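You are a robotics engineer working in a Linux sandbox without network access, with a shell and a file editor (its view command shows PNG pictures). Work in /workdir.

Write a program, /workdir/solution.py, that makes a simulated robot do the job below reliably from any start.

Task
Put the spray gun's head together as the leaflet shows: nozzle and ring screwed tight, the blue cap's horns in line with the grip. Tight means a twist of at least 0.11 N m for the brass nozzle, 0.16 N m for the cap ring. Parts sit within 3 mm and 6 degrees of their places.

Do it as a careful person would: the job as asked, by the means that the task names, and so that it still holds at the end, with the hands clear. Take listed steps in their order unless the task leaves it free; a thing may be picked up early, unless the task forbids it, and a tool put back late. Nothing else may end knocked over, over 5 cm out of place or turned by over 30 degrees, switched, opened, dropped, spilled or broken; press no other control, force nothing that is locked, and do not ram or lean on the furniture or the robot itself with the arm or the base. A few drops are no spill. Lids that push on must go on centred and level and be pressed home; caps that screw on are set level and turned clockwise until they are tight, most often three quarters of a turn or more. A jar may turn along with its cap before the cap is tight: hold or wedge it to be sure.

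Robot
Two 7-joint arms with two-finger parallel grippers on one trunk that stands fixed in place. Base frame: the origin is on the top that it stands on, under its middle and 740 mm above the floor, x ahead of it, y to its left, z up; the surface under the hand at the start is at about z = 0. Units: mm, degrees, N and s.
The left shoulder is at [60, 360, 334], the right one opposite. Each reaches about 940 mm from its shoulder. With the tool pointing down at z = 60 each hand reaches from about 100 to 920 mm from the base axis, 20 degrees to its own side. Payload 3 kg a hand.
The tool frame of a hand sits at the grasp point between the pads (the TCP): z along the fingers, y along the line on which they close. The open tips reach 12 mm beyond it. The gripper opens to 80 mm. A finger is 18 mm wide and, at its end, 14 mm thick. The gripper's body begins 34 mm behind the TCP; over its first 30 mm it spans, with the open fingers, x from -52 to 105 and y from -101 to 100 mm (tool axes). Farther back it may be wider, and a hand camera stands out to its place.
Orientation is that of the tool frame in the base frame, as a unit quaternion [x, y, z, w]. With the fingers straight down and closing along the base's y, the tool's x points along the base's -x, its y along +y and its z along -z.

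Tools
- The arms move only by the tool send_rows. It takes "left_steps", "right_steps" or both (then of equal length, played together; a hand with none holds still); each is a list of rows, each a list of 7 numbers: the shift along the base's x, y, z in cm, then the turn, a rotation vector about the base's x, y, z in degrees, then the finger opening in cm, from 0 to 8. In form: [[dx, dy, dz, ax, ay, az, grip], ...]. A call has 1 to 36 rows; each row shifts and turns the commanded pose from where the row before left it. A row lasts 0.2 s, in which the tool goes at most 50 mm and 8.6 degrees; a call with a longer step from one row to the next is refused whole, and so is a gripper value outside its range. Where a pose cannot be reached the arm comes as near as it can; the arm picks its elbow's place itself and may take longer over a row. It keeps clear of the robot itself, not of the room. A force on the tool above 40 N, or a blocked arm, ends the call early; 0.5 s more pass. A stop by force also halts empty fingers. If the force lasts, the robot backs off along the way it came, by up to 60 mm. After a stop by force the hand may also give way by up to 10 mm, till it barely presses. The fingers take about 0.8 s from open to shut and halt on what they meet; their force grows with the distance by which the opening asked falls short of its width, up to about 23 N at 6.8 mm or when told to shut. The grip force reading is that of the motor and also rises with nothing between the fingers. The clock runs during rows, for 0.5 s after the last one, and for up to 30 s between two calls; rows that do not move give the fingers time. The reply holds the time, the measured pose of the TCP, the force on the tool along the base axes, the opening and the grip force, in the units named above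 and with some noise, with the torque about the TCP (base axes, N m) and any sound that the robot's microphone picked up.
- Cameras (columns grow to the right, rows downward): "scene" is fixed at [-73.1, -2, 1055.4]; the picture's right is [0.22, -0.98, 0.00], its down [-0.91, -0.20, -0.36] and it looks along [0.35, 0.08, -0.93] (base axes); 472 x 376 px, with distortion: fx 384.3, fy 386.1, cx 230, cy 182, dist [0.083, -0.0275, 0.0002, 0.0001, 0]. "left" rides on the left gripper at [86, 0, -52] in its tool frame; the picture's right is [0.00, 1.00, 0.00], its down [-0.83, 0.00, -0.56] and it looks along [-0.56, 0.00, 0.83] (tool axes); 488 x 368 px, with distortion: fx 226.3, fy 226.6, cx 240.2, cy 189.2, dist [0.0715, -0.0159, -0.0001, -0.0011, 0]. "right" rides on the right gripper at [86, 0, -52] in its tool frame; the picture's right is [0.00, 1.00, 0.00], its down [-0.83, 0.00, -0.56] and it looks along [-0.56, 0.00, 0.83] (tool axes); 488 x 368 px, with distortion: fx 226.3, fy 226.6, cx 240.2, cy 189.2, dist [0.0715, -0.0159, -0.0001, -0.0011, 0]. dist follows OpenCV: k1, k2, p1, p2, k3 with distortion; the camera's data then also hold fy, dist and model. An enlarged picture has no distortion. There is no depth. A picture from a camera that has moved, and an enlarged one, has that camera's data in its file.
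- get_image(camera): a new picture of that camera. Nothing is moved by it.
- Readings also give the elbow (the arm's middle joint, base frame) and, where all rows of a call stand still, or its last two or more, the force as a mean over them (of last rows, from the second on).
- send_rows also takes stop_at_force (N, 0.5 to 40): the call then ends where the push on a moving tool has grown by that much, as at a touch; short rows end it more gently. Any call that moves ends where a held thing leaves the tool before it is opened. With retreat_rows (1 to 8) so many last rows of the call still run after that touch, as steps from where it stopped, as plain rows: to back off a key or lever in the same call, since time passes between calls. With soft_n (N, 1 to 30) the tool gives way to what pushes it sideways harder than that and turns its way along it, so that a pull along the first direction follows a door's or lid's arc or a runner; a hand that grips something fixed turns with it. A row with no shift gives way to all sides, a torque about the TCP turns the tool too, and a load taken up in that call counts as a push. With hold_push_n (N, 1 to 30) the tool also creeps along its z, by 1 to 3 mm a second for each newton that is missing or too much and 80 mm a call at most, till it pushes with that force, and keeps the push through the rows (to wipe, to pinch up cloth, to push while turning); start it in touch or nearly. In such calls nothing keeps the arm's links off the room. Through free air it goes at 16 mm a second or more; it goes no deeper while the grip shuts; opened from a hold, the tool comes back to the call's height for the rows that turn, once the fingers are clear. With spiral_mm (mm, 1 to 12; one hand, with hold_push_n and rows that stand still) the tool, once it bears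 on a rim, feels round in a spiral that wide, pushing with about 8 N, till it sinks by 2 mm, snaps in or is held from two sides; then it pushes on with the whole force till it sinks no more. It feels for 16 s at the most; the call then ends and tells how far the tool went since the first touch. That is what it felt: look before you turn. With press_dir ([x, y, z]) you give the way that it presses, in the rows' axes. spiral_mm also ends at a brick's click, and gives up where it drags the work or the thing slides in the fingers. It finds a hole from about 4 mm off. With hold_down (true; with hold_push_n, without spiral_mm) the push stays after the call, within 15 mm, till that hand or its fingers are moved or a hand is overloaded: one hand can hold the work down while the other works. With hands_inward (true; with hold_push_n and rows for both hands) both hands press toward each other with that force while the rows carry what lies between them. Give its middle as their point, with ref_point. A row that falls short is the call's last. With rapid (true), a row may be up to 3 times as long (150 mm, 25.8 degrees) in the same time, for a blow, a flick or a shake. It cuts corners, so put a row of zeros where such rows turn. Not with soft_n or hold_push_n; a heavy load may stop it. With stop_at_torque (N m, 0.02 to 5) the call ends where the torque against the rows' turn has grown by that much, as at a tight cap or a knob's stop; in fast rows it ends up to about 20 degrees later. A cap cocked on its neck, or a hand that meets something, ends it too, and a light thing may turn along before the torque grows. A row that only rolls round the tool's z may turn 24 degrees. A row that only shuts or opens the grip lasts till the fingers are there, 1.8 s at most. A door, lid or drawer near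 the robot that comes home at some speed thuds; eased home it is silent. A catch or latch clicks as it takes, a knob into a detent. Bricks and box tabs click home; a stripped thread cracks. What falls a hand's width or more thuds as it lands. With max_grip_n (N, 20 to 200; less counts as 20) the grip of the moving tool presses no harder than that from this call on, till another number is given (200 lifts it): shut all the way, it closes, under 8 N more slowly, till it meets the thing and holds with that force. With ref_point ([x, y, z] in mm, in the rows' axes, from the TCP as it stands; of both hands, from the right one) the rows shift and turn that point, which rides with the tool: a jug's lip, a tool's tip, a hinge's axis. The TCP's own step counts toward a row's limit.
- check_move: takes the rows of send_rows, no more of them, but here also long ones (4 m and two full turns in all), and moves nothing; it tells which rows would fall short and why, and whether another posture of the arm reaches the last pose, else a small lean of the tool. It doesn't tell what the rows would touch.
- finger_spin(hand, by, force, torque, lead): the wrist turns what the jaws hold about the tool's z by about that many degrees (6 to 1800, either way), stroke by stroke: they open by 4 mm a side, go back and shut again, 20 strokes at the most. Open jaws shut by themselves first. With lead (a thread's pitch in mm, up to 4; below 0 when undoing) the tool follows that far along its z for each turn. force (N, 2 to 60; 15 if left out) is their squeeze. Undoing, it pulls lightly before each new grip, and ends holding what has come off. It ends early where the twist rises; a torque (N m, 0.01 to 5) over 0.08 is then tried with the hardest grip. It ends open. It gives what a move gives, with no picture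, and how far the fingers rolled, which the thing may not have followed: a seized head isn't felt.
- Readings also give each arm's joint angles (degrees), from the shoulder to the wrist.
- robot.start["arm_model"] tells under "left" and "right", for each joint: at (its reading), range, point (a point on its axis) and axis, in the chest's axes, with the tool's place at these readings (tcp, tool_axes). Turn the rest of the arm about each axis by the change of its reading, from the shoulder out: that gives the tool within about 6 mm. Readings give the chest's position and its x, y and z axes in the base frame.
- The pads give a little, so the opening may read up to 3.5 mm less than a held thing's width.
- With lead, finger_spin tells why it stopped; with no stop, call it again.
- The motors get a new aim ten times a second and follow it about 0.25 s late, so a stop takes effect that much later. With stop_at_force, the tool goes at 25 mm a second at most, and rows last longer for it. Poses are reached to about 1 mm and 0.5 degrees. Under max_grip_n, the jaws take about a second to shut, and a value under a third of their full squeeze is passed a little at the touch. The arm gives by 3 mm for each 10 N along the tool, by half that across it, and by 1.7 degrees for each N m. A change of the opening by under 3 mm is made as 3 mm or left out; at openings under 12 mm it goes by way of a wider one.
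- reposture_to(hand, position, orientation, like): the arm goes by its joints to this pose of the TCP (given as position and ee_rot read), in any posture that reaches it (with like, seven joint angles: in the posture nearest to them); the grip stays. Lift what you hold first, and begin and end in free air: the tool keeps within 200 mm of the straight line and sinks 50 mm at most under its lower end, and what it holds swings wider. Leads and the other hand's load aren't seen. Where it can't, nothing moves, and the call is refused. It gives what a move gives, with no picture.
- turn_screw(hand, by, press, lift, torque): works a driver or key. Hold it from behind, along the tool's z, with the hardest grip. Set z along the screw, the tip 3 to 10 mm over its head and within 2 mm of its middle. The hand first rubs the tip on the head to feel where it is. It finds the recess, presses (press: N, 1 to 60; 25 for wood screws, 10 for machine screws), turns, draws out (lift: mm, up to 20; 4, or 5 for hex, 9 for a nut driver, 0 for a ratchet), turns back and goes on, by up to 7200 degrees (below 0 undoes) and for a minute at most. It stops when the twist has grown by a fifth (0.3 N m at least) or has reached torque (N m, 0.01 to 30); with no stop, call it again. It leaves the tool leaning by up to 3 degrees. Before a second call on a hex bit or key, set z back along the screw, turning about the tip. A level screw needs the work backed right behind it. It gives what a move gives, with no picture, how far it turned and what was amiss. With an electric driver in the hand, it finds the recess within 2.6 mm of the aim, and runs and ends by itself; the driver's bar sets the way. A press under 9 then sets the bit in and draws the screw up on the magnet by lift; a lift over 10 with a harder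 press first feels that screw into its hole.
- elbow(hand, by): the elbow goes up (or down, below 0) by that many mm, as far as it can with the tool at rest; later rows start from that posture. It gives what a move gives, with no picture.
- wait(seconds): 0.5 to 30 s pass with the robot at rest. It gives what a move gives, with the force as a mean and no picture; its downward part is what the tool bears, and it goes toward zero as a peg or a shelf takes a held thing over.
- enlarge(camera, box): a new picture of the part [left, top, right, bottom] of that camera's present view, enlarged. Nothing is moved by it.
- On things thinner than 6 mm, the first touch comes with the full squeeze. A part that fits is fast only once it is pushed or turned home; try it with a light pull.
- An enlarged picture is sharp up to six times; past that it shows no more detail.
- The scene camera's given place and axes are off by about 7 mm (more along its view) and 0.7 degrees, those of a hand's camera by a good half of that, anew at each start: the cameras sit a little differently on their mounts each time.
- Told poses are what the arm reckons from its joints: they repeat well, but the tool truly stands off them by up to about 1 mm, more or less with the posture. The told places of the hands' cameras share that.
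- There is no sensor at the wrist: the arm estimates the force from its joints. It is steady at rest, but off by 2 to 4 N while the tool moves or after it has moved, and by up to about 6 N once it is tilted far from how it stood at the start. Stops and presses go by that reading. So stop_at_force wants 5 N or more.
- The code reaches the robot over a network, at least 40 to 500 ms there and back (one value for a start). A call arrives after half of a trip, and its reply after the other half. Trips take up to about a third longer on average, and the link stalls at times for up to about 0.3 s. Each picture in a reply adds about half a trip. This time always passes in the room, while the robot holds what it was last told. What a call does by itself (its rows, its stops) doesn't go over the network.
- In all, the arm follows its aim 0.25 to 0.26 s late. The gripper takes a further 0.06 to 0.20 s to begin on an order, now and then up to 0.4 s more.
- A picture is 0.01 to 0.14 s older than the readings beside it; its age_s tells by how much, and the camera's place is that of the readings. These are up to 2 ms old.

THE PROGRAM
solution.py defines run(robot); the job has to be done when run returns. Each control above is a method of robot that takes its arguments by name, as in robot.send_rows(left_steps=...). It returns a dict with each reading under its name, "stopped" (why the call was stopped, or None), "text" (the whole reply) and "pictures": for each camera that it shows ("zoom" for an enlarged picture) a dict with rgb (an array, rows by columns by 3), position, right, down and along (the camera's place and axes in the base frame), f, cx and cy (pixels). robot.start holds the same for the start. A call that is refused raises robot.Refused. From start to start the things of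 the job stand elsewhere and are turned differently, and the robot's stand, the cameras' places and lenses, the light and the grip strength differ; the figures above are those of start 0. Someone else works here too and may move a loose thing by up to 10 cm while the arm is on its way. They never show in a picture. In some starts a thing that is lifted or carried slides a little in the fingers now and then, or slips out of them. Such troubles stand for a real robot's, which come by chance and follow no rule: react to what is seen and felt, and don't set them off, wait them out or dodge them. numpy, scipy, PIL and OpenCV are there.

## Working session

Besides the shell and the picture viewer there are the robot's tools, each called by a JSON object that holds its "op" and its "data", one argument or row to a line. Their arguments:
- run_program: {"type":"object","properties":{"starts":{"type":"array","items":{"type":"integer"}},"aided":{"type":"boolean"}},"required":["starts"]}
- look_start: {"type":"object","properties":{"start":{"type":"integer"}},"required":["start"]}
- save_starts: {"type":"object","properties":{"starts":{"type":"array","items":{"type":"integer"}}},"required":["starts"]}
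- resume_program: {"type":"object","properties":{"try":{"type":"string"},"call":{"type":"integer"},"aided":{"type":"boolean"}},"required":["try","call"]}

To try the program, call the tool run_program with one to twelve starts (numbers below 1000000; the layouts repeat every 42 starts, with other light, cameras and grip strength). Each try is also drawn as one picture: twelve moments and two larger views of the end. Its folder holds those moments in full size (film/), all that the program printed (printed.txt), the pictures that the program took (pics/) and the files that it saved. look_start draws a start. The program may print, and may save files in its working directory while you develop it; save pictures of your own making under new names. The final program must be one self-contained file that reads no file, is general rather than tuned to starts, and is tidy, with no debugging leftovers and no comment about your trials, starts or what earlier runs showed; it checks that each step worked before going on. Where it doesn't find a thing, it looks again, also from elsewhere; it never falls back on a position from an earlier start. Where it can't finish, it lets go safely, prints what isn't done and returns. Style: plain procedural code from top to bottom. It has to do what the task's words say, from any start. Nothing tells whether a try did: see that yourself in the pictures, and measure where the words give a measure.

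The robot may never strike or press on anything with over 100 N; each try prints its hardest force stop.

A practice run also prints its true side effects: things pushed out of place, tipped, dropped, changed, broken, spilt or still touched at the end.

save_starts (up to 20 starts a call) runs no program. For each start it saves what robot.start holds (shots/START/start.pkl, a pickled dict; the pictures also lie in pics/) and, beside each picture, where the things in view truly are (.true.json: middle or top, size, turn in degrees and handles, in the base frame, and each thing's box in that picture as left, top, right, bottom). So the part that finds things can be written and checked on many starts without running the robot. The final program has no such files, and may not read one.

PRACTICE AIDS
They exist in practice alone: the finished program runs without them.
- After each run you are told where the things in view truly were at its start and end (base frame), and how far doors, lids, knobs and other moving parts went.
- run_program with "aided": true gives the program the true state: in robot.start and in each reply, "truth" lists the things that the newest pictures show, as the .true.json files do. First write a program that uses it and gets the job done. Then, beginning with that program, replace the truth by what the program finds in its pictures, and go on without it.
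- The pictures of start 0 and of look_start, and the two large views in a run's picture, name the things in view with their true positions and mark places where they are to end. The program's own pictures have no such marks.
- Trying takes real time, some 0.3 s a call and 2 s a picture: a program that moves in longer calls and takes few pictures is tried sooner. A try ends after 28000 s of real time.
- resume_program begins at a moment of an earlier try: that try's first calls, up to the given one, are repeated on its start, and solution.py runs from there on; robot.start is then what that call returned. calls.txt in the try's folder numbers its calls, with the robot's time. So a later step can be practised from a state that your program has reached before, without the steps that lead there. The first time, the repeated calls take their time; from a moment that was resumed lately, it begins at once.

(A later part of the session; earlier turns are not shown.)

```bash
cd /workdir && cat src/f_plan.py
```

```text
# ---------------------------------------------------------------- choosing grips

# Where the fingers may take a part: its radius there, and from which height to which.
GRIP_ZONES = {"seal": (9.3, 0.0, 9.0), "nozzle": (9.6, 0.0, 10.5), "baffle": (16.5, 0.0, 9.0),
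              "cap": (13.5, 3.5, 22.0), "ring": (22.2, 7.5, 19.0)}
# From up to this tilt a part drops onto its lower face when it is let go.
RIGHTING_TILT = {"seal": 45.0, "nozzle": 33.0, "baffle": 50.0, "cap": 36.0, "ring": 45.0}
EITHER_HAND = dict.fromkeys(HANDS, 0.0)
STAND_OFF = 50.0
TIP = 11.2
PAD_CORNERS = np.array([(x, 0, z) for x in (-9, 9) for z in (-5.5, TIP)], float)


def tilt_of(pose):
    return angle(pose[1][:, 2], EZ)


def middle_of(name, pose):
    return pose[0] + pose[1][:, 2] * SHAPES[name].height / 2


def parts_gap(w, balls, but):
    solids = [(pose[0], pose[0] + pose[1][:, 2] * SHAPES[name].height, SHAPES[name].radius)
              for name, pose in w.parts.items() if name != but]
    return (solids_distance(balls[..., :3], solids) - balls[..., 3]).min(-1) if solids else np.full(balls.shape[:-2], 99.0)


def hand_slack(w, name, positions, rotations, widths):
    """By how much the hand clears its surroundings at these poses, with the fingers at each of the widths."""
    body = place_balls(HAND_BALLS, positions, rotations)
    fingers = place_balls(np.vstack([finger_balls(width) for width in widths]), positions, rotations)
    return np.min([ground_gap(w, body) - 4, gun_gap(w, body) - 6, room_gap(w, body) - 6, parts_gap(w, body, name) - 3,
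                   gun_gap(w, fingers) - 3, room_gap(w, fingers) - 4, parts_gap(w, fingers, name) - 2], 0)


def tip_gap(w, positions, rotations, widths):
    """How far the finger tips stay off the table and, with some margin sideways, off the board."""
    x, y, z = np.meshgrid([-9, -4.5, 0, 4.5, 9], np.arange(min(widths) / 2, max(widths) / 2 + 15.9, 2), [TIP, 5, -2])
    points = np.c_[x.ravel(), np.minimum(y.ravel(), max(widths) / 2 + 14), z.ravel()]
    points = np.vstack([points, points * [1, -1, 1]]) @ np.swapaxes(rotations, -1, -2) + positions[..., None, :]
    return (points[..., 2] - ground_level(w, points, 1.5)).min(-1)


RELEASE_LEANS = np.arange(-48.0, 31, 1.5)
RELEASE_UPS = np.array([leaning(0, lean)[2] for lean in RELEASE_LEANS])
RELEASE_HEIGHTS = np.maximum(1.0 - (PAD_CORNERS @ RELEASE_UPS.T).min(0),
                             5.0 - (HAND_BALLS[:, :3] @ RELEASE_UPS.T - HAND_BALLS[:, 3:]).min(0))


def release_for(name, origins, rotation):
    """How to lean the tool so that a part held at these origins is set down upright, or else flat on its side.

    Returns for each the lean, the part's tilt, the TCP's height over the surface and a cost.
    """
    tilts = angle(RELEASE_UPS, rotation[:, 2])
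    depths = -origins @ RELEASE_UPS.T - (SHAPES[name].hull @ rotation.T @ RELEASE_UPS.T).min(0)
    heights = np.maximum(depths + 0.3, RELEASE_HEIGHTS)
    costs = np.where(tilts < RIGHTING_TILT[name], 5 * (tilts / RIGHTING_TILT[name]) ** 2, 14 + ((tilts - 90) / 12) ** 2) \
        + ((heights - depths) / 3) ** 2 + np.abs(RELEASE_LEANS) / 100
    best = costs.argmin(-1)
    return RELEASE_LEANS[best], tilts[best], np.take_along_axis(heights, best[..., None], -1)[..., 0], costs.min(-1)


def side_grips(name, pitch, seating):
    """Ways to hold the part across its axis, pitched between the pads: poses in the tool and their costs."""
    _, low, high = GRIP_ZONES[name]
    rotation = turn(EY * pitch) @ DOWN
    axis = rotation[:, 2]
    middles = np.array([(x, 0, z) for x in np.arange(-7.5, 8, 1.5) for z in np.arange(0, 14, 0.5)])
    origins = middles - axis * (low + high) / 2
    line = origins[:, None] + axis * np.linspace(low, high, 12)[:, None]
    depth = np.minimum(9 - np.abs(line[..., 0]), np.minimum(line[..., 2] + 5.5, TIP - line[..., 2]))
    cover = np.clip(depth / 3, 0, 1).mean(1) * (high - low) / min(high - low, 13)
    keep = cover > 0.3
    if seating or name == "cap":
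        keep &= ((PAD_CORNERS - origins[:, None]) @ axis).min(1) > low + (0.9 if seating else 0)
    costs = 6 * (1 - np.minimum(cover, 1)) ** 2 + 0.01 * np.abs(middles[:, 2] - 4) + (0.06 if seating else 0.01) * middles[:, 0] ** 2
    return origins[keep], rotation, costs[keep]


def grip_families(name, pose, seating):
    """Candidate grips: the tool's rotation, origins and rotation of the part in it, costs, the width held."""
    axis, tilt = pose[1][:, 2], tilt_of(pose)
    level = unit(np.cross(EZ, axis)) if tilt > 3 else unit(np.cross(EY, axis))
    steep = 55 < tilt < 125
    rolls = [r + half for r in (-12, 0, 12) for half in (0, 180)] if steep else range(0, 360, 15)
    for pitch in (0, -6, 6) if seating else np.arange(-180, 180, 4.5) if tilt > 55 else range(-45, 46, 9):
        origins, rotation, costs = side_grips(name, pitch, seating)
        costs = costs + (0.5 * abs(pitch) if seating else release_for(name, origins, rotation)[3])
        for roll in rolls if len(origins) else ():
            closing = turn(axis * roll) @ level
            tool = np.array([np.cross(closing, axis), closing, axis]).T @ rotation.T
            if angle(tool[:, 2], -EZ) < 48:
                yield tool, origins, rotation, costs, 2 * GRIP_ZONES[name][0]
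    if steep and not seating and name != "cap":
        height = SHAPES[name].height
        for side, lean in itertools.product((1, -1), (0, -15, 15)):
            ahead = turn(axis * lean) @ unit(axis * axis[2] - EZ)
            tool = np.array([np.cross(side * axis, ahead), side * axis, ahead]).T
            origins = np.array([(x, -side * height / 2, z) for x in (-4, -2, 0, 2, 4) for z in np.arange(0, 8.1, 1)])
            rotation = swing(EZ, side * EY)
            costs = 2 + 0.1 * np.abs(origins[:, 0]) + 0.02 * origins[:, 2] ** 2 + release_for(name, origins, rotation)[3]
            yield tool, origins, rotation, costs, height


def find_grips(w, name, pose, seating):
    """Grips that touch nothing else, for seating the part on the gun or for setting it down anew."""
    grips = []
    for tool, origins, rotation, costs, width in grip_families(name, pose, seating):
        positions = pose[0] - origins @ tool.T
        for play, extra in ((14, 0.0), (8, 0.7)):
            widths = (width - 1, width + play)
            gap = tip_gap(w, positions, tool, widths)
            cost = np.where((gap > 1.0) & (costs < 25), costs + extra + 0.5 * np.clip(2 - gap, 0, 1), np.inf)
            k = cost.argmin()
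            if not np.isfinite(cost[k]):
                continue
            way = positions[k] + np.array([0 * EZ, -tool[:, 2] * STAND_OFF / 2, -tool[:, 2] * STAND_OFF, EZ * 25, EZ * STAND_OFF])
            slack = hand_slack(w, name, way, np.tile(tool, (5, 1, 1)), widths).min()
            if slack > 0:
                grip = SimpleNamespace(pose=(positions[k], tool), held=(origins[k], tool.T @ pose[1]), width=width,
                                       opening=width + play, seating=seating,
                                       cost=cost[k] + 1.5 * np.clip(1 - slack / 8, 0, 1) + (angle(tool[:, 2], -EZ) / 45) ** 2)
                grips.append(grip)
                break
    return sorted(grips, key=lambda grip: grip.cost)


def grip_options(w, grips, hands, most=40):
    """Arm options for the grips, cheapest first; each carries its grip. hands holds a cost for each hand."""
    options = []
    for first in range(0, len(grips), most):
        batch = grips[first:first + most]
        paths = [[shifted(g.pose, -g.pose[1][:, 2] * STAND_OFF), shifted(g.pose, EZ * STAND_OFF), g.pose] for g in batch]
        for hand, cost in hands.items():
            for option in reach_options(w, hand, paths, cost + np.array([g.cost for g in batch])):
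                option.grip = batch[option.index]
                options.append(option)
        if options and min(option.cost for option in options) < batch[-1].cost + 7:
            break
    return sorted(options, key=lambda option: option.cost)


def plan_pick(w, name, pose):
    """Options for taking the part straight to the gun or, failing that, for laying it down better."""
    direct = grip_options(w, find_grips(w, name, pose, True), w.fitters) if tilt_of(pose) < 55 else []
    if direct and direct[0].cost < 14:
        return direct
    indirect = grip_options(w, find_grips(w, name, pose, False), EITHER_HAND)
    for option in indirect:
        option.cost += 8
    return sorted(direct + indirect, key=lambda option: option.cost)


def free_spots(w, name):
    """Level places on the board and the table round it, with a cost for what stands near."""
    spots = (w.board[0] + grid(span(200, 25), span(360, 30), [0]) @ w.board[1].T) * [1, 1, 0]
    spots[:, 2], beside = ground_level(w, spots, 0), beside_board(w, spots)
    balls = np.c_[spots + 20 * EZ, np.zeros(len(spots))][:, None]
    tall = np.concatenate([balls, balls + [0, 0, 60, 0]], 1)
    near = np.min([gun_gap(w, tall) - 35, room_gap(w, tall) - 35, parts_gap(w, balls, name) - 25, 1.5 * np.abs(beside) - 25]
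                  + [np.linalg.norm(spots - arm.foot, axis=1) - 200 for arm in w.arms.values()], 0) - SHAPES[name].radius / 2
    keep = (near > 10) & (spots[:, 0] > 120) & (ground_level(w, spots, 40) <= BOARD_SIZE[2])
    return spots[keep], 4 * np.clip(1 - near[keep] / 60, 0, 1) + (beside[keep] > 0)


def plan_set_down(w, hand, name, held, width):
    """Options for setting the held part down where it is easy to take up again."""
    lean, tilt, height, _ = release_for(name, *held)
    spots, costs = free_spots(w, name)
    reach = {h: np.linalg.norm(spots - w.arms[h].foot, axis=1) for h in HANDS}
    awkward = {h: np.clip((np.abs(reach[h] - 520) - 130) / 50, 0, 9) ** 2 for h in HANDS}
    costs = costs + awkward[hand] + np.min([awkward[h] for h in w.fitters], 0) \
        + np.linalg.norm(spots - tool_pose(w, hand)[0], axis=1) / 150
    chosen = []
    for k in np.argsort(costs):
        if len(chosen) < 8 and all(np.linalg.norm(spots[k] - spots[j]) > 50 for j in chosen):
            chosen.append(k)
    poses, pose_costs = [], []
    for k, yaw in itertools.product(chosen, range(0, 360, 30)):
        rotation = leaning(yaw, lean)
        poses.append((spots[k] + EZ * height - rotation @ middle_of(name, held) * [1, 1, 0], rotation))
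        pose_costs.append(costs[k])
    positions, rotations = np.array([p[0] for p in poses]), np.array([p[1] for p in poses])
    slack = np.min([hand_slack(w, name, positions + EZ * rise, rotations, (width, width + 16)) for rise in (0, 25, 50)], 0)
    pose_costs = np.where(slack > 0, pose_costs, np.inf)
    options, verdicts, good = reach_options(w, hand, [[shifted(p, EZ * STAND_OFF), p] for p in poses], pose_costs), {}, []
    for option in options:
        if option.index not in verdicts and len(verdicts) < 14:
            position, rotation = compose(option.pose, held)
            upright = tilt < RIGHTING_TILT[name]
            axis = EZ if upright else unit(rotation[:, 2] * [1, 1, 0])
            level = option.pose[0][2] - height
            lying = (position * [1, 1, 0] + EZ * (level + (0 if upright else SHAPES[name].radius)), swing(EZ, axis))
            later = grip_options(w, find_grips(w, name, lying, upright), w.fitters if upright else EITHER_HAND)
            verdicts[option.index] = later[0].cost - (0 if upright else 6) if later else np.inf
        option.cost += verdicts.get(option.index, np.inf)
        if np.isfinite(option.cost):
            good.append(option)
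            if verdicts[option.index] < 7 and len(good) >= 4:
                break
    return sorted(good, key=lambda option: option.cost)
```

```bash
cd /workdir && cat src/g_job.py; cat devhead.py; cat ed.py
```

```text
# ---------------------------------------------------------------- taking a part up and putting it down

def stand_off(pose):
    return shifted(pose, -pose[1][:, 2] * STAND_OFF)


def approach(w, name):
    """Bring an open hand near the part and look at it from there; returns the hand and its grip."""
    for _ in range(4):
        option = take_option(w, plan_pick(w, name, w.parts[name]))
        if not option:
            raise Setback("no hand gets at it")
        if not look_closely(w, option.hand, name):
            w.failures.append((option.hand, option.pose))
            raise Setback("it is not where it was seen")
        position, rotation = tool_pose(w, option.hand)
        grips = [(grip.cost + 0.15 * swung, k, grip) for k, grip in enumerate(find_grips(w, name, w.parts[name], option.grip.seating))
                 for swung in [np.linalg.norm(rotvec(grip.pose[1] @ rotation.T))]
                 if swung < 14 and np.linalg.norm(stand_off(grip.pose)[0] - position) < 22 and grip.cost < option.grip.cost + 3]
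        if grips:
            return option.hand, min(grips)[2]
    w.failures.append((option.hand, option.pose))
    raise Setback("it looks different from each side")


def look_at_held(w, hand, name, also=()):
    """Check that the hand still has the part; returns its pose in the tool (None if unclear) and the view."""
    if not holding(w, hand):
        raise Setback("it has left the fingers")
    view = close_view(w, hand, [middle_of(name, compose(tool_pose(w, hand), w.held[hand])), *also], SHAPES[name].radius + 12)
    held, shifted_in_grip = find_held(view, name, w.held[hand])
    if held and shifted_in_grip:
        w.held[hand] = held
    return held, view


def close_on(w, hand, name, pose, width):
    """Shut the fingers on the part at this pose, note how they have it, and tell whether they do."""
    if not -4 < set_grip(w, hand, 0) - width < 2:
        set_grip(w, hand, width + 12)
        return False
    held = compose(inverse(tool_pose(w, hand)), pose)
    axis = held[1][:, 2]
    rotation = swing(axis, EY * np.sign(axis[1]) if abs(axis[1]) > 0.7 else axis * [1, 0, 1]) @ held[1]
    w.held[hand] = middle_of(name, held) * [1, 0, 1] - rotation[:, 2] * SHAPES[name].height / 2, rotation
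    return True


def take_up(w, name):
    """Pick the loose part up; returns the hand, and whether it can take the part to the gun as it holds it."""
    hand, grip = approach(w, name)
    print('GRIP', name, hand, grip.seating, grip.pose[0], grip.pose[1][:, 2], grip.pose[1][:, 1], grip.held[0], round(grip.cost, 1))  #DBG
    if abs(w.grip[hand] - grip.opening) > 3:
        set_grip(w, hand, grip.opening)
    if slide_to(w, hand, stand_off(grip.pose)):
        slide_to(w, hand, grip.pose, step=8, stop_at_force=12)
    if np.linalg.norm(tool_pose(w, hand)[0] - grip.pose[0]) > 2.5 or not close_on(w, hand, name, w.parts[name], grip.width):
        w.failures.append((hand, grip.pose))
        slide_to(w, hand, stand_off(grip.pose), stop_at_force=20)
        raise Setback("the fingers did not get round it")
    forget(w, name)
    slide(w, hand, EZ * STAND_OFF, rest=1)
    held, _ = look_at_held(w, hand, name)
    return hand, bool(held) and angle(held[1][:, 2], -EZ) < 14 and grip.seating


def set_down(w, hand, name):
    """Put the held part down where it is easy to take, upright if the grip allows it."""
    width = width_of(w, hand)
    option = take_option(w, plan_set_down(w, hand, name, w.held[hand], width))
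    if not option:
        raise Setback("there is no place to set it down")
    position, rotation = option.pose
    held = look_at_held(w, hand, name)[0] or w.held[hand]
    lowest = min(((held[0] + SHAPES[name].hull @ held[1].T) @ rotation[2]).min() - 0.3,
                 -RELEASE_HEIGHTS[angle(RELEASE_UPS, rotation[2]).argmin()])
    slide_to(w, hand, (np.r_[position[:2], ground_level(w, position, 0) - lowest], rotation), step=8, stop_at_force=7)
    w.parts[name] = compose(tool_pose(w, hand), held)
    print('DOWN', name, w.parts[name][0], tilt_of(w.parts[name]))  #DBG
    set_grip(w, hand, width + 15)
    act(w, "wait", seconds=0.5)
    slide(w, hand, EZ * STAND_OFF, rest=1)
    if not look_closely(w, hand, name):
        forget(w, name)


# ---------------------------------------------------------------- working at the head

# How far over a part's lower face the TCP stands to turn it on the head.
TURNING_HEIGHT = {"seal": 12.5, "nozzle": 14.5, "baffle": 12.5, "cap": 24.0, "ring": 21.0}
# The threads: their pitch, and in N m the twist that ends the running down and that of the last pull.
THREADS = {"nozzle": SimpleNamespace(pitch=1.0, snug=0.13, tight=0.18), "ring": SimpleNamespace(pitch=1.5, snug=0.19, tight=0.27)}
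ROOM_TO_ROLL = (0, -40, 0, 40, 0)
EMPTY_GRIP = 12 * EZ, DOWN


def over_head(w, held, level, yaw):
    """The tool pose that has the held part on the head's axis, at this level and turned by yaw."""
    return compose(compose(w.gun, (EZ * level, turn(EZ * yaw))), inverse(held))


def head_options(w, hand, held, level, yaws, rolls=ROOM_TO_ROLL, costs=0.0):
    """Arm options for bringing a held part down the head's axis, with room to roll the hand there."""
    return reach_options(w, hand, [[over_head(w, held, w.stack_top + 40, yaw)]
                                   + [over_head(w, held, level, yaw + roll) for roll in rolls] for yaw in yaws], costs)


def choose_fitters(w):
    """Note which hands can work at the head, each with what it costs over the better one."""
    costs = {hand: option.cost for hand in HANDS for option in head_options(w, hand, EMPTY_GRIP, 0, range(0, 360, 30))[:1]}
    if not costs:
        raise Trouble("no hand gets to the gun's head")
    w.fitters = {hand: (cost - min(costs.values())) / 2 for hand, cost in costs.items()}


def near_head(w, hand):
    offset = tool_pose(w, hand)[0] - w.gun[0]
    return np.hypot(*offset[:2]) < 30 and offset[2] < 130


def hand_over_head(w, name, anew=False):
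    """Have an open hand stand straight over the head; returns it."""
    hand = next((hand for hand in HANDS if near_head(w, hand)), None)
    if anew or not hand:
        options = [option for hand in w.fitters for option in head_options(w, hand, EMPTY_GRIP, 0, range(0, 360, 30))]
        option = take_option(w, options)
        if not option:
            raise Setback("no hand gets to the head")
        hand = option.hand
    if abs(w.grip[hand] - 2 * GRIP_ZONES[name][0] - 11) > 3:
        set_grip(w, hand, 2 * GRIP_ZONES[name][0] + 11)
    position, rotation = tool_pose(w, hand)
    height = w.gun[0][2] + w.stack_top + 22
    if position[2] < height - 8:
        slide(w, hand, EZ * (height - position[2]), rest=1)
    pose = np.r_[w.gun[0][:2], height], swing(rotation[:, 2], -EZ) @ rotation
    if np.linalg.norm(pose[0] - tool_pose(w, hand)[0]) > 8 or angle(rotation[:, 2], -EZ) > 1.5:
        slide_to(w, hand, pose, rest=1)
    return hand


def level_of(w, name):
    return w.seated[name][0][2]


def sits_well(w, name):
    pose = w.seated[name]
    return HOME[name] - 2 < pose[0][2] < SET_ON[name] + 1.6 and np.hypot(*pose[0][:2]) < 2.2 and tilt_of(pose) < 5


def note_seated(w, name, pose):
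    """Note the part's pose on the head, or with no pose that it is off."""
    w.seated.pop(name, None)
    if pose:
        w.seated[name] = pose
    w.stack_top = max([27.0] + [level_of(w, part) + SHAPES[part].height for part in w.seated])
    w.stack_radius = max([6.0] + [SHAPES[part].radius for part in w.seated])


def look_at_head(w, name):
    """See with an open hand whether and how the part sits on the head, from another side too if need be."""
    for anew in (False, True):
        hand = hand_over_head(w, name, anew)
        view = close_view(w, hand, [w.gun[0] - 10 * EZ, w.gun[0] + EZ * (w.stack_top + 5)], 26)
        pose = find_head(w, view, but=name) and find_on_gun(w, view, name)
        if pose:
            break
        w.failures.append((hand, (w.gun[0] + EMPTY_GRIP[0], tool_pose(w, hand)[1])))
    note_seated(w, name, pose)
    if pose and sits_well(w, name):
        straight = swing(pose[1][:, 2], EZ) @ pose[1]
        note_seated(w, name, (EZ * (pose[0][2] if name in THREADS else HOME[name]), straight))
    return bool(pose)


def line_up(w, hand, name, yaw):
    """Bring the held part just over the head by sight; returns its pose in the tool, or None if that fails at this yaw."""
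    for _ in range(4):
        held, view = look_at_held(w, hand, name, [w.gun[0]])
        if not held or angle(held[1][:, 2], -EZ) > 16:
            raise Setback("it sits askew in the fingers")
        if not find_head(w, view, (SHAPES[name], compose(view.tool, held))):
            break
        aim = over_head(w, held, w.stack_top + 4, yaw)
        near = np.linalg.norm(aim[0] - tool_pose(w, hand)[0]) < 3
        if not slide_to(w, hand, aim, step=12, rest=1):
            break
        if near:
            return held
    return None


def lower_on(w, hand, name, held, yaw, search_width):
    """Lower the lined-up part onto the head, feeling round for its way if it bears on a rim; tells whether it went on."""
    def level():
        print('LEVEL', name, local(compose(tool_pose(w, hand), held)[0], w.gun))  #DBG
        return local(compose(tool_pose(w, hand), held)[0], w.gun)[2]

    entered = max(SET_ON[name] + 1.2, ENTRY[name] - 6)
    slide_to(w, hand, over_head(w, held, SET_ON[name] - 1.5, yaw), step=4, stop_at_force=6)
    if level() > entered:
        send(w, hand, [STILL] * 4, hold_push_n=5, spiral_mm=search_width)
    if level() > entered:
        slide(w, hand, EZ * (w.stack_top + 8 - level()), step=12, rest=1)
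        return False
    return True


def set_on(w, hand, name):
    """Take the held part to the gun, lower it onto the head and let go."""
    yaws, yaw = np.arange(0, 360, 20), None
    rolls, costs = ((0,), 10.0 * (yaws % 180 > 0)) if name == "cap" else (ROOM_TO_ROLL, 0.0)
    for search_width in (2, 3, 3, 4):
        if yaw is None:
            option = take_option(w, head_options(w, hand, w.held[hand], SET_ON[name], yaws, rolls, costs))
            if not option:
                raise Setback("the hand does not get it to the gun")
            yaw = yaws[option.index]
        held = line_up(w, hand, name, yaw)
        if not held:
            w.failures.append((hand, option.pose))
            yaw = None
        elif lower_on(w, hand, name, held, yaw, search_width):
            set_grip(w, hand, width_of(w, hand) + 11)
            note_seated(w, name, (EZ * SET_ON[name], np.eye(3)))
            return
    raise Setback("it does not go on")


def reach_round(w, name):
    """Lower an open hand round the part on the head; returns the hand."""
    hand = hand_over_head(w, name)
    middle = middle_of(name, compose(w.gun, w.seated[name]))
    goal = middle + EZ * (TURNING_HEIGHT[name] - SHAPES[name].height / 2), tool_pose(w, hand)[1]
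    slide_to(w, hand, (np.r_[goal[0][:2], tool_pose(w, hand)[0][2]], goal[1]))
    slide_to(w, hand, goal, step=8, stop_at_force=10)
    if tool_pose(w, hand)[0][2] > goal[0][2] + 2.5:
        raise Setback("the fingers do not get round it on the head")
    return hand


def take_off(w, name):
    """Lift a part that sits badly off the head again; returns the hand."""
    hand = reach_round(w, name)
    if not close_on(w, hand, name, compose(w.gun, w.seated[name]), 2 * GRIP_ZONES[name][0]):
        raise Setback("the fingers do not get hold of it on the head")
    level = level_of(w, name)
    note_seated(w, name, None)
    slide(w, hand, EZ * (w.stack_top + 25 - level), step=8, rest=1, stop_at_force=20)
    return hand


def spin(w, name, by, torque):
    """Turn a threaded part and look at it afterwards; tells whether the twist rose to the torque."""
    hand = reach_round(w, name)
    act(w, "finger_spin", hand=hand, by=by, force=15, torque=torque, lead=float(np.sign(by)) * THREADS[name].pitch)
    twisted = "twist" in (w.reading["stopped"] or "")
    w.aim[hand] = tool_pose(w, hand)[0]
    set_grip(w, hand, 2 * GRIP_ZONES[name][0] + 11)
    if not look_at_head(w, name):
        raise Setback("it is no longer on the head")
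    w.robot.tr(name)  #DBG
    return twisted


def screw_tight(w, name):
    """Run the part down its thread till it is home and the twist rises, and pull it tight; tells whether that worked."""
    idle = 0
    while idle < 3:
        before = level_of(w, name)
        twisted = spin(w, name, 1800, THREADS[name].snug)
        if twisted and level_of(w, name) < HOME[name] + 1.2:
            w.robot.snap(w)  #DBG
            spin(w, name, 60, THREADS[name].tight)
            return True
        idle += level_of(w, name) > before - 0.4
    return False


def unscrew(w, name):
    """Turn a threaded part back till it lies loose on the head."""
    for _ in range(3):
        spin(w, name, -720, 2 * THREADS[name].tight)
        if level_of(w, name) > SET_ON[name] - 0.8:
            return


def horn_error(w):
    """By how much the cap's horns are turned out of line with the gun's grip."""
    rotation = w.seated["cap"][1]
    return (np.degrees(np.arctan2(rotation[1, 0], rotation[0, 0])) + 90) % 180 - 90


def align_horns(w):
    """Turn the cap on the head till its horns are in line with the grip; tells whether they are."""
    for _ in range(8):
        error = horn_error(w)
        print('HORN', error)  #DBG
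        if abs(error) < 1.8:
            break
        hand = reach_round(w, "cap")
        set_grip(w, hand, 0)
        turned = slide_to(w, hand, (w.aim[hand], turn(-EZ * np.clip(error, -35, 35)) @ tool_pose(w, hand)[1]), rest=2)
        set_grip(w, hand, 2 * GRIP_ZONES["cap"][0] + 11)
        if not turned:
            hand_over_head(w, "cap")
            hand_over_head(w, "cap", anew=True)
        if not look_at_head(w, "cap"):
            raise Setback("the cap is no longer on the head")
    return abs(horn_error(w)) < 3.5


def tighten_ring(w):
    """Screw the ring tight with the horns in line, slackening it again if it has dragged the cap round."""
    for _ in range(3):
        if not screw_tight(w, "ring"):
            return False
        if not look_at_head(w, "cap"):
            raise Trouble("the cap does not show under the ring")
        print('HORN', horn_error(w))  #DBG
        if abs(horn_error(w)) < 3.5:
            return True
        spin(w, "ring", -120, 2 * THREADS["ring"].tight)
        align_horns(w)
    screw_tight(w, "ring")
    raise Trouble("the horns do not stay in line with the grip")


def make_fast(w, name):
    """Do what a part needs once it is on the head; tells whether that worked."""
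    if name == "nozzle":
        return screw_tight(w, name)
    if name == "cap":
        return align_horns(w)
    return name != "ring" or tighten_ring(w)


# ---------------------------------------------------------------- the job

def get_clear(w, name):
    """After a setback: lift the hands off the work and give up what is no longer known."""
    for hand in HANDS:
        if hand in w.held and not holding(w, hand):
            w.last_seen[name] = tool_pose(w, hand)[0]
            set_grip(w, hand, 2 * SHAPES[name].radius + 14)
        if near_head(w, hand):
            slide(w, hand, EZ * max(w.gun[0][2] + w.stack_top + 45 - tool_pose(w, hand)[0][2], 0), step=12, stop_at_force=20)
    forget(w, name)


def locate(w, name):
    """Find a part whose place is not known, on the head or about the board."""
    at_head = name in w.seated or any(near_head(w, hand) for hand in HANDS)
    if not (at_head and look_at_head(w, name) or search(w, name) or look_at_head(w, name)):
        raise Trouble(f"the {name} is not to be seen")


def fit_part(w, name):
    """Get the part onto the head and make it fast, by as many changes of grip and new beginnings as that takes."""
    for _ in range(16):
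        w.robot.snap(w)  #DBG
        try:
            for hand in list(w.held):
                set_down(w, hand, name)
            if name not in w.parts:
                locate(w, name)
            if name in w.seated and sits_well(w, name) and make_fast(w, name):
                return
            if name in w.seated and name in THREADS and level_of(w, name) < SET_ON[name] + 1.6:
                unscrew(w, name)
            hand, ready = (take_off(w, name), True) if name in w.seated else take_up(w, name)
            if ready:
                set_on(w, hand, name)
        except Setback as setback:
            print(f"The {name}: {setback}. Beginning again.")
            get_clear(w, name)
    raise Trouble(f"the {name} could not be put on")


def stand_back(w, name):
    """Put down what is still held, and take the hands away from the work."""
    for hand in HANDS:
        try:
            if holding(w, hand):
                set_down(w, hand, name)
        except Setback:
            if holding(w, hand):
                slide(w, hand, -EZ * tool_pose(w, hand)[0][2], stop_at_force=6)
        if hand in w.held or w.grip[hand] == 0:
            set_grip(w, hand, width_of(w, hand) + 12)
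        if tool_pose(w, hand)[0][2] < 300:
            rise(w, hand, 60)
            park(w, hand)


def job(robot):
    w = make_world(robot)
    robot.w = w  #DBG
    to_do = list(ORDER)
    try:
        for hand in HANDS:
            calibrate_camera(w, hand)
        survey(w)
        choose_fitters(w)
        for name in ORDER:
            fit_part(w, name)
            to_do.remove(name)
        print("The head is together: nozzle and ring are tight, and the horns are in line with the grip.")
    except (Trouble, Setback, robot.Refused) as trouble:
        print(f"Stopping: {trouble}. Not done: {', '.join(to_do)}.")
    stand_back(w, to_do[0] if to_do else None)

import pickle as _pk, time as _tm, traceback as _tb
np.set_printoptions(suppress=True,linewidth=220,precision=1)
class Spy:
    """logs calls and pictures"""
    def __init__(s,robot,verbose=True):
        s._r=robot; s.h="right"; s.start=robot.start; s.Refused=robot.Refused; s.log=[]; s.n=0; s.last=robot.start; s.tag=''; s.verbose=verbose; s.w=None; s.t0=_tm.time(); s.truth=None; s.snaps={}
    def __getattr__(s,name):
        f=getattr(s._r,name)
        def call(**kw):
            try: r=f(**kw)
            except s.Refused as e:
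                print(f'  [{s.n}] REFUSED',name,str(e)[:300]); raise
            s.n+=1
            if r.get('truth'): s.truth={t['name']:t for t in r['truth']}
            if r.get('pictures'):
                for c,p in r['pictures'].items():
                    w=s.w
                    s.log.append(dict(n=s.n,tag=s.tag,camera=kw.get('camera'),pic=p,state={k:v for k,v in s.last.items() if k not in('pictures','text','truth')},truth=r.get('truth'),
                        mount=w and dict(w.mount),told_mount=w and dict(w.told_mount),gun=w and w.gun,board=w and w.board,leaflet=w and w.leaflet,parts=w and dict(w.parts),seated=w and dict(w.seated),held=w and dict(w.held),stack=w and (w.stack_top,w.stack_radius),by=_tb.extract_stack()[-4].name))
            elif 't' in r:
                s.last=r
                h=kw.get('hand') or ('left' if 'left_steps' in kw else 'right' if 'right_steps' in kw else getattr(s,'h','right')); s.h=h
                ex=[l for l in r['text'].split('\n') if not l.startswith(('t:','left_','right_','chest','left joints','right joints','head pan'))]
                if s.verbose or ex or r['stopped']:
                    o={k:v for k,v in kw.items() if k not in('left_steps','right_steps','hand','position','orientation','like')}
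                    dq=f" dq{np.abs(np.array(r[h+'_joint angles'])-kw['like']).max():.0f}" if 'like' in kw else ''
                    print(f"  [{s.n}] {r['t']} {name[:6]} {h[0]} {o or ''} p{r[h+'_position']} F{r[h+'_contact_force']} T{r[h+'_wrist_torque']} w{r[h+'_width']}/{r[h+'_finger_force']} q{np.round(r[h+'_joint angles']).astype(int).tolist()}{dq}",r['stopped'] or '',ex or '')
            return r
        return call
    def snap(s,w):
        d={k:v for k,v in vars(w).items() if k not in('robot','reading','lens')}; d['reading']={k:v for k,v in w.reading.items() if k not in('pictures','truth','arm_model')}
        d['lens']={c:{**{k:v for k,v in p.items() if k!='rgb'},'size':p['rgb'].shape} for c,p in w.lens.items()}
        s.snaps[s.n]=_pk.dumps(d); print('SNAP',s.n,s.last['t'])
    def restore(s,blob,n):
        import base64,zlib
        w=SimpleNamespace(robot=s,**_pk.loads(zlib.decompress(base64.b64decode(blob)))); s.w=w; s.n=n
        for p in w.lens.values(): p['rgb']=np.zeros(p['size'],np.uint8)
        act(w,'wait',seconds=.5)
        return w
    def save(s):
        _pk.dump(dict(start=s.start,log=s.log,snaps=s.snaps),open('log.pkl','wb')); print('calls',s.n,'pics',len(s.log),'real',round(_tm.time()-s.t0),'cpu',round(_tm.process_time()))
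    def tr(s,*names):
        for n,t in (s.truth or {}).items():
            if any(k in n for k in names): print('     TRUTH',n,t['centre'],'yaw',t['yaw'],'tilt',t['tilt'],t['foot_top_z'])
def run(robot):
    import sys
    spy=Spy(robot,True); out=sys.stdout
    if not VERBOSE: sys.stdout=open('dbg.txt','w',buffering=1)
    try: job(spy)
    except Exception:
        _tb.print_exc(file=sys.stdout); print(_tb.format_exc().split('\n')[-2][:200],file=out)
    finally: spy.save(); sys.stdout=out
def sub(f,a,b,cnt=1):
    f='/workdir/src/'+f; s=open(f).read(); assert a in s,(f,a); open(f,'w').write(s.replace(a,b,cnt))
def redef(f,name,new):
    """replace a top-level def"""
    import re
    f='/workdir/src/'+f; s=open(f).read(); a=s.index('def '+name+'(')
    m=re.search(r'\n\n\n(?=\S)',s[a:]); b=a+m.start() if m else len(s.rstrip('\n'))
    open(f,'w').write(s[:a]+new.strip('\n')+s[b:])
```

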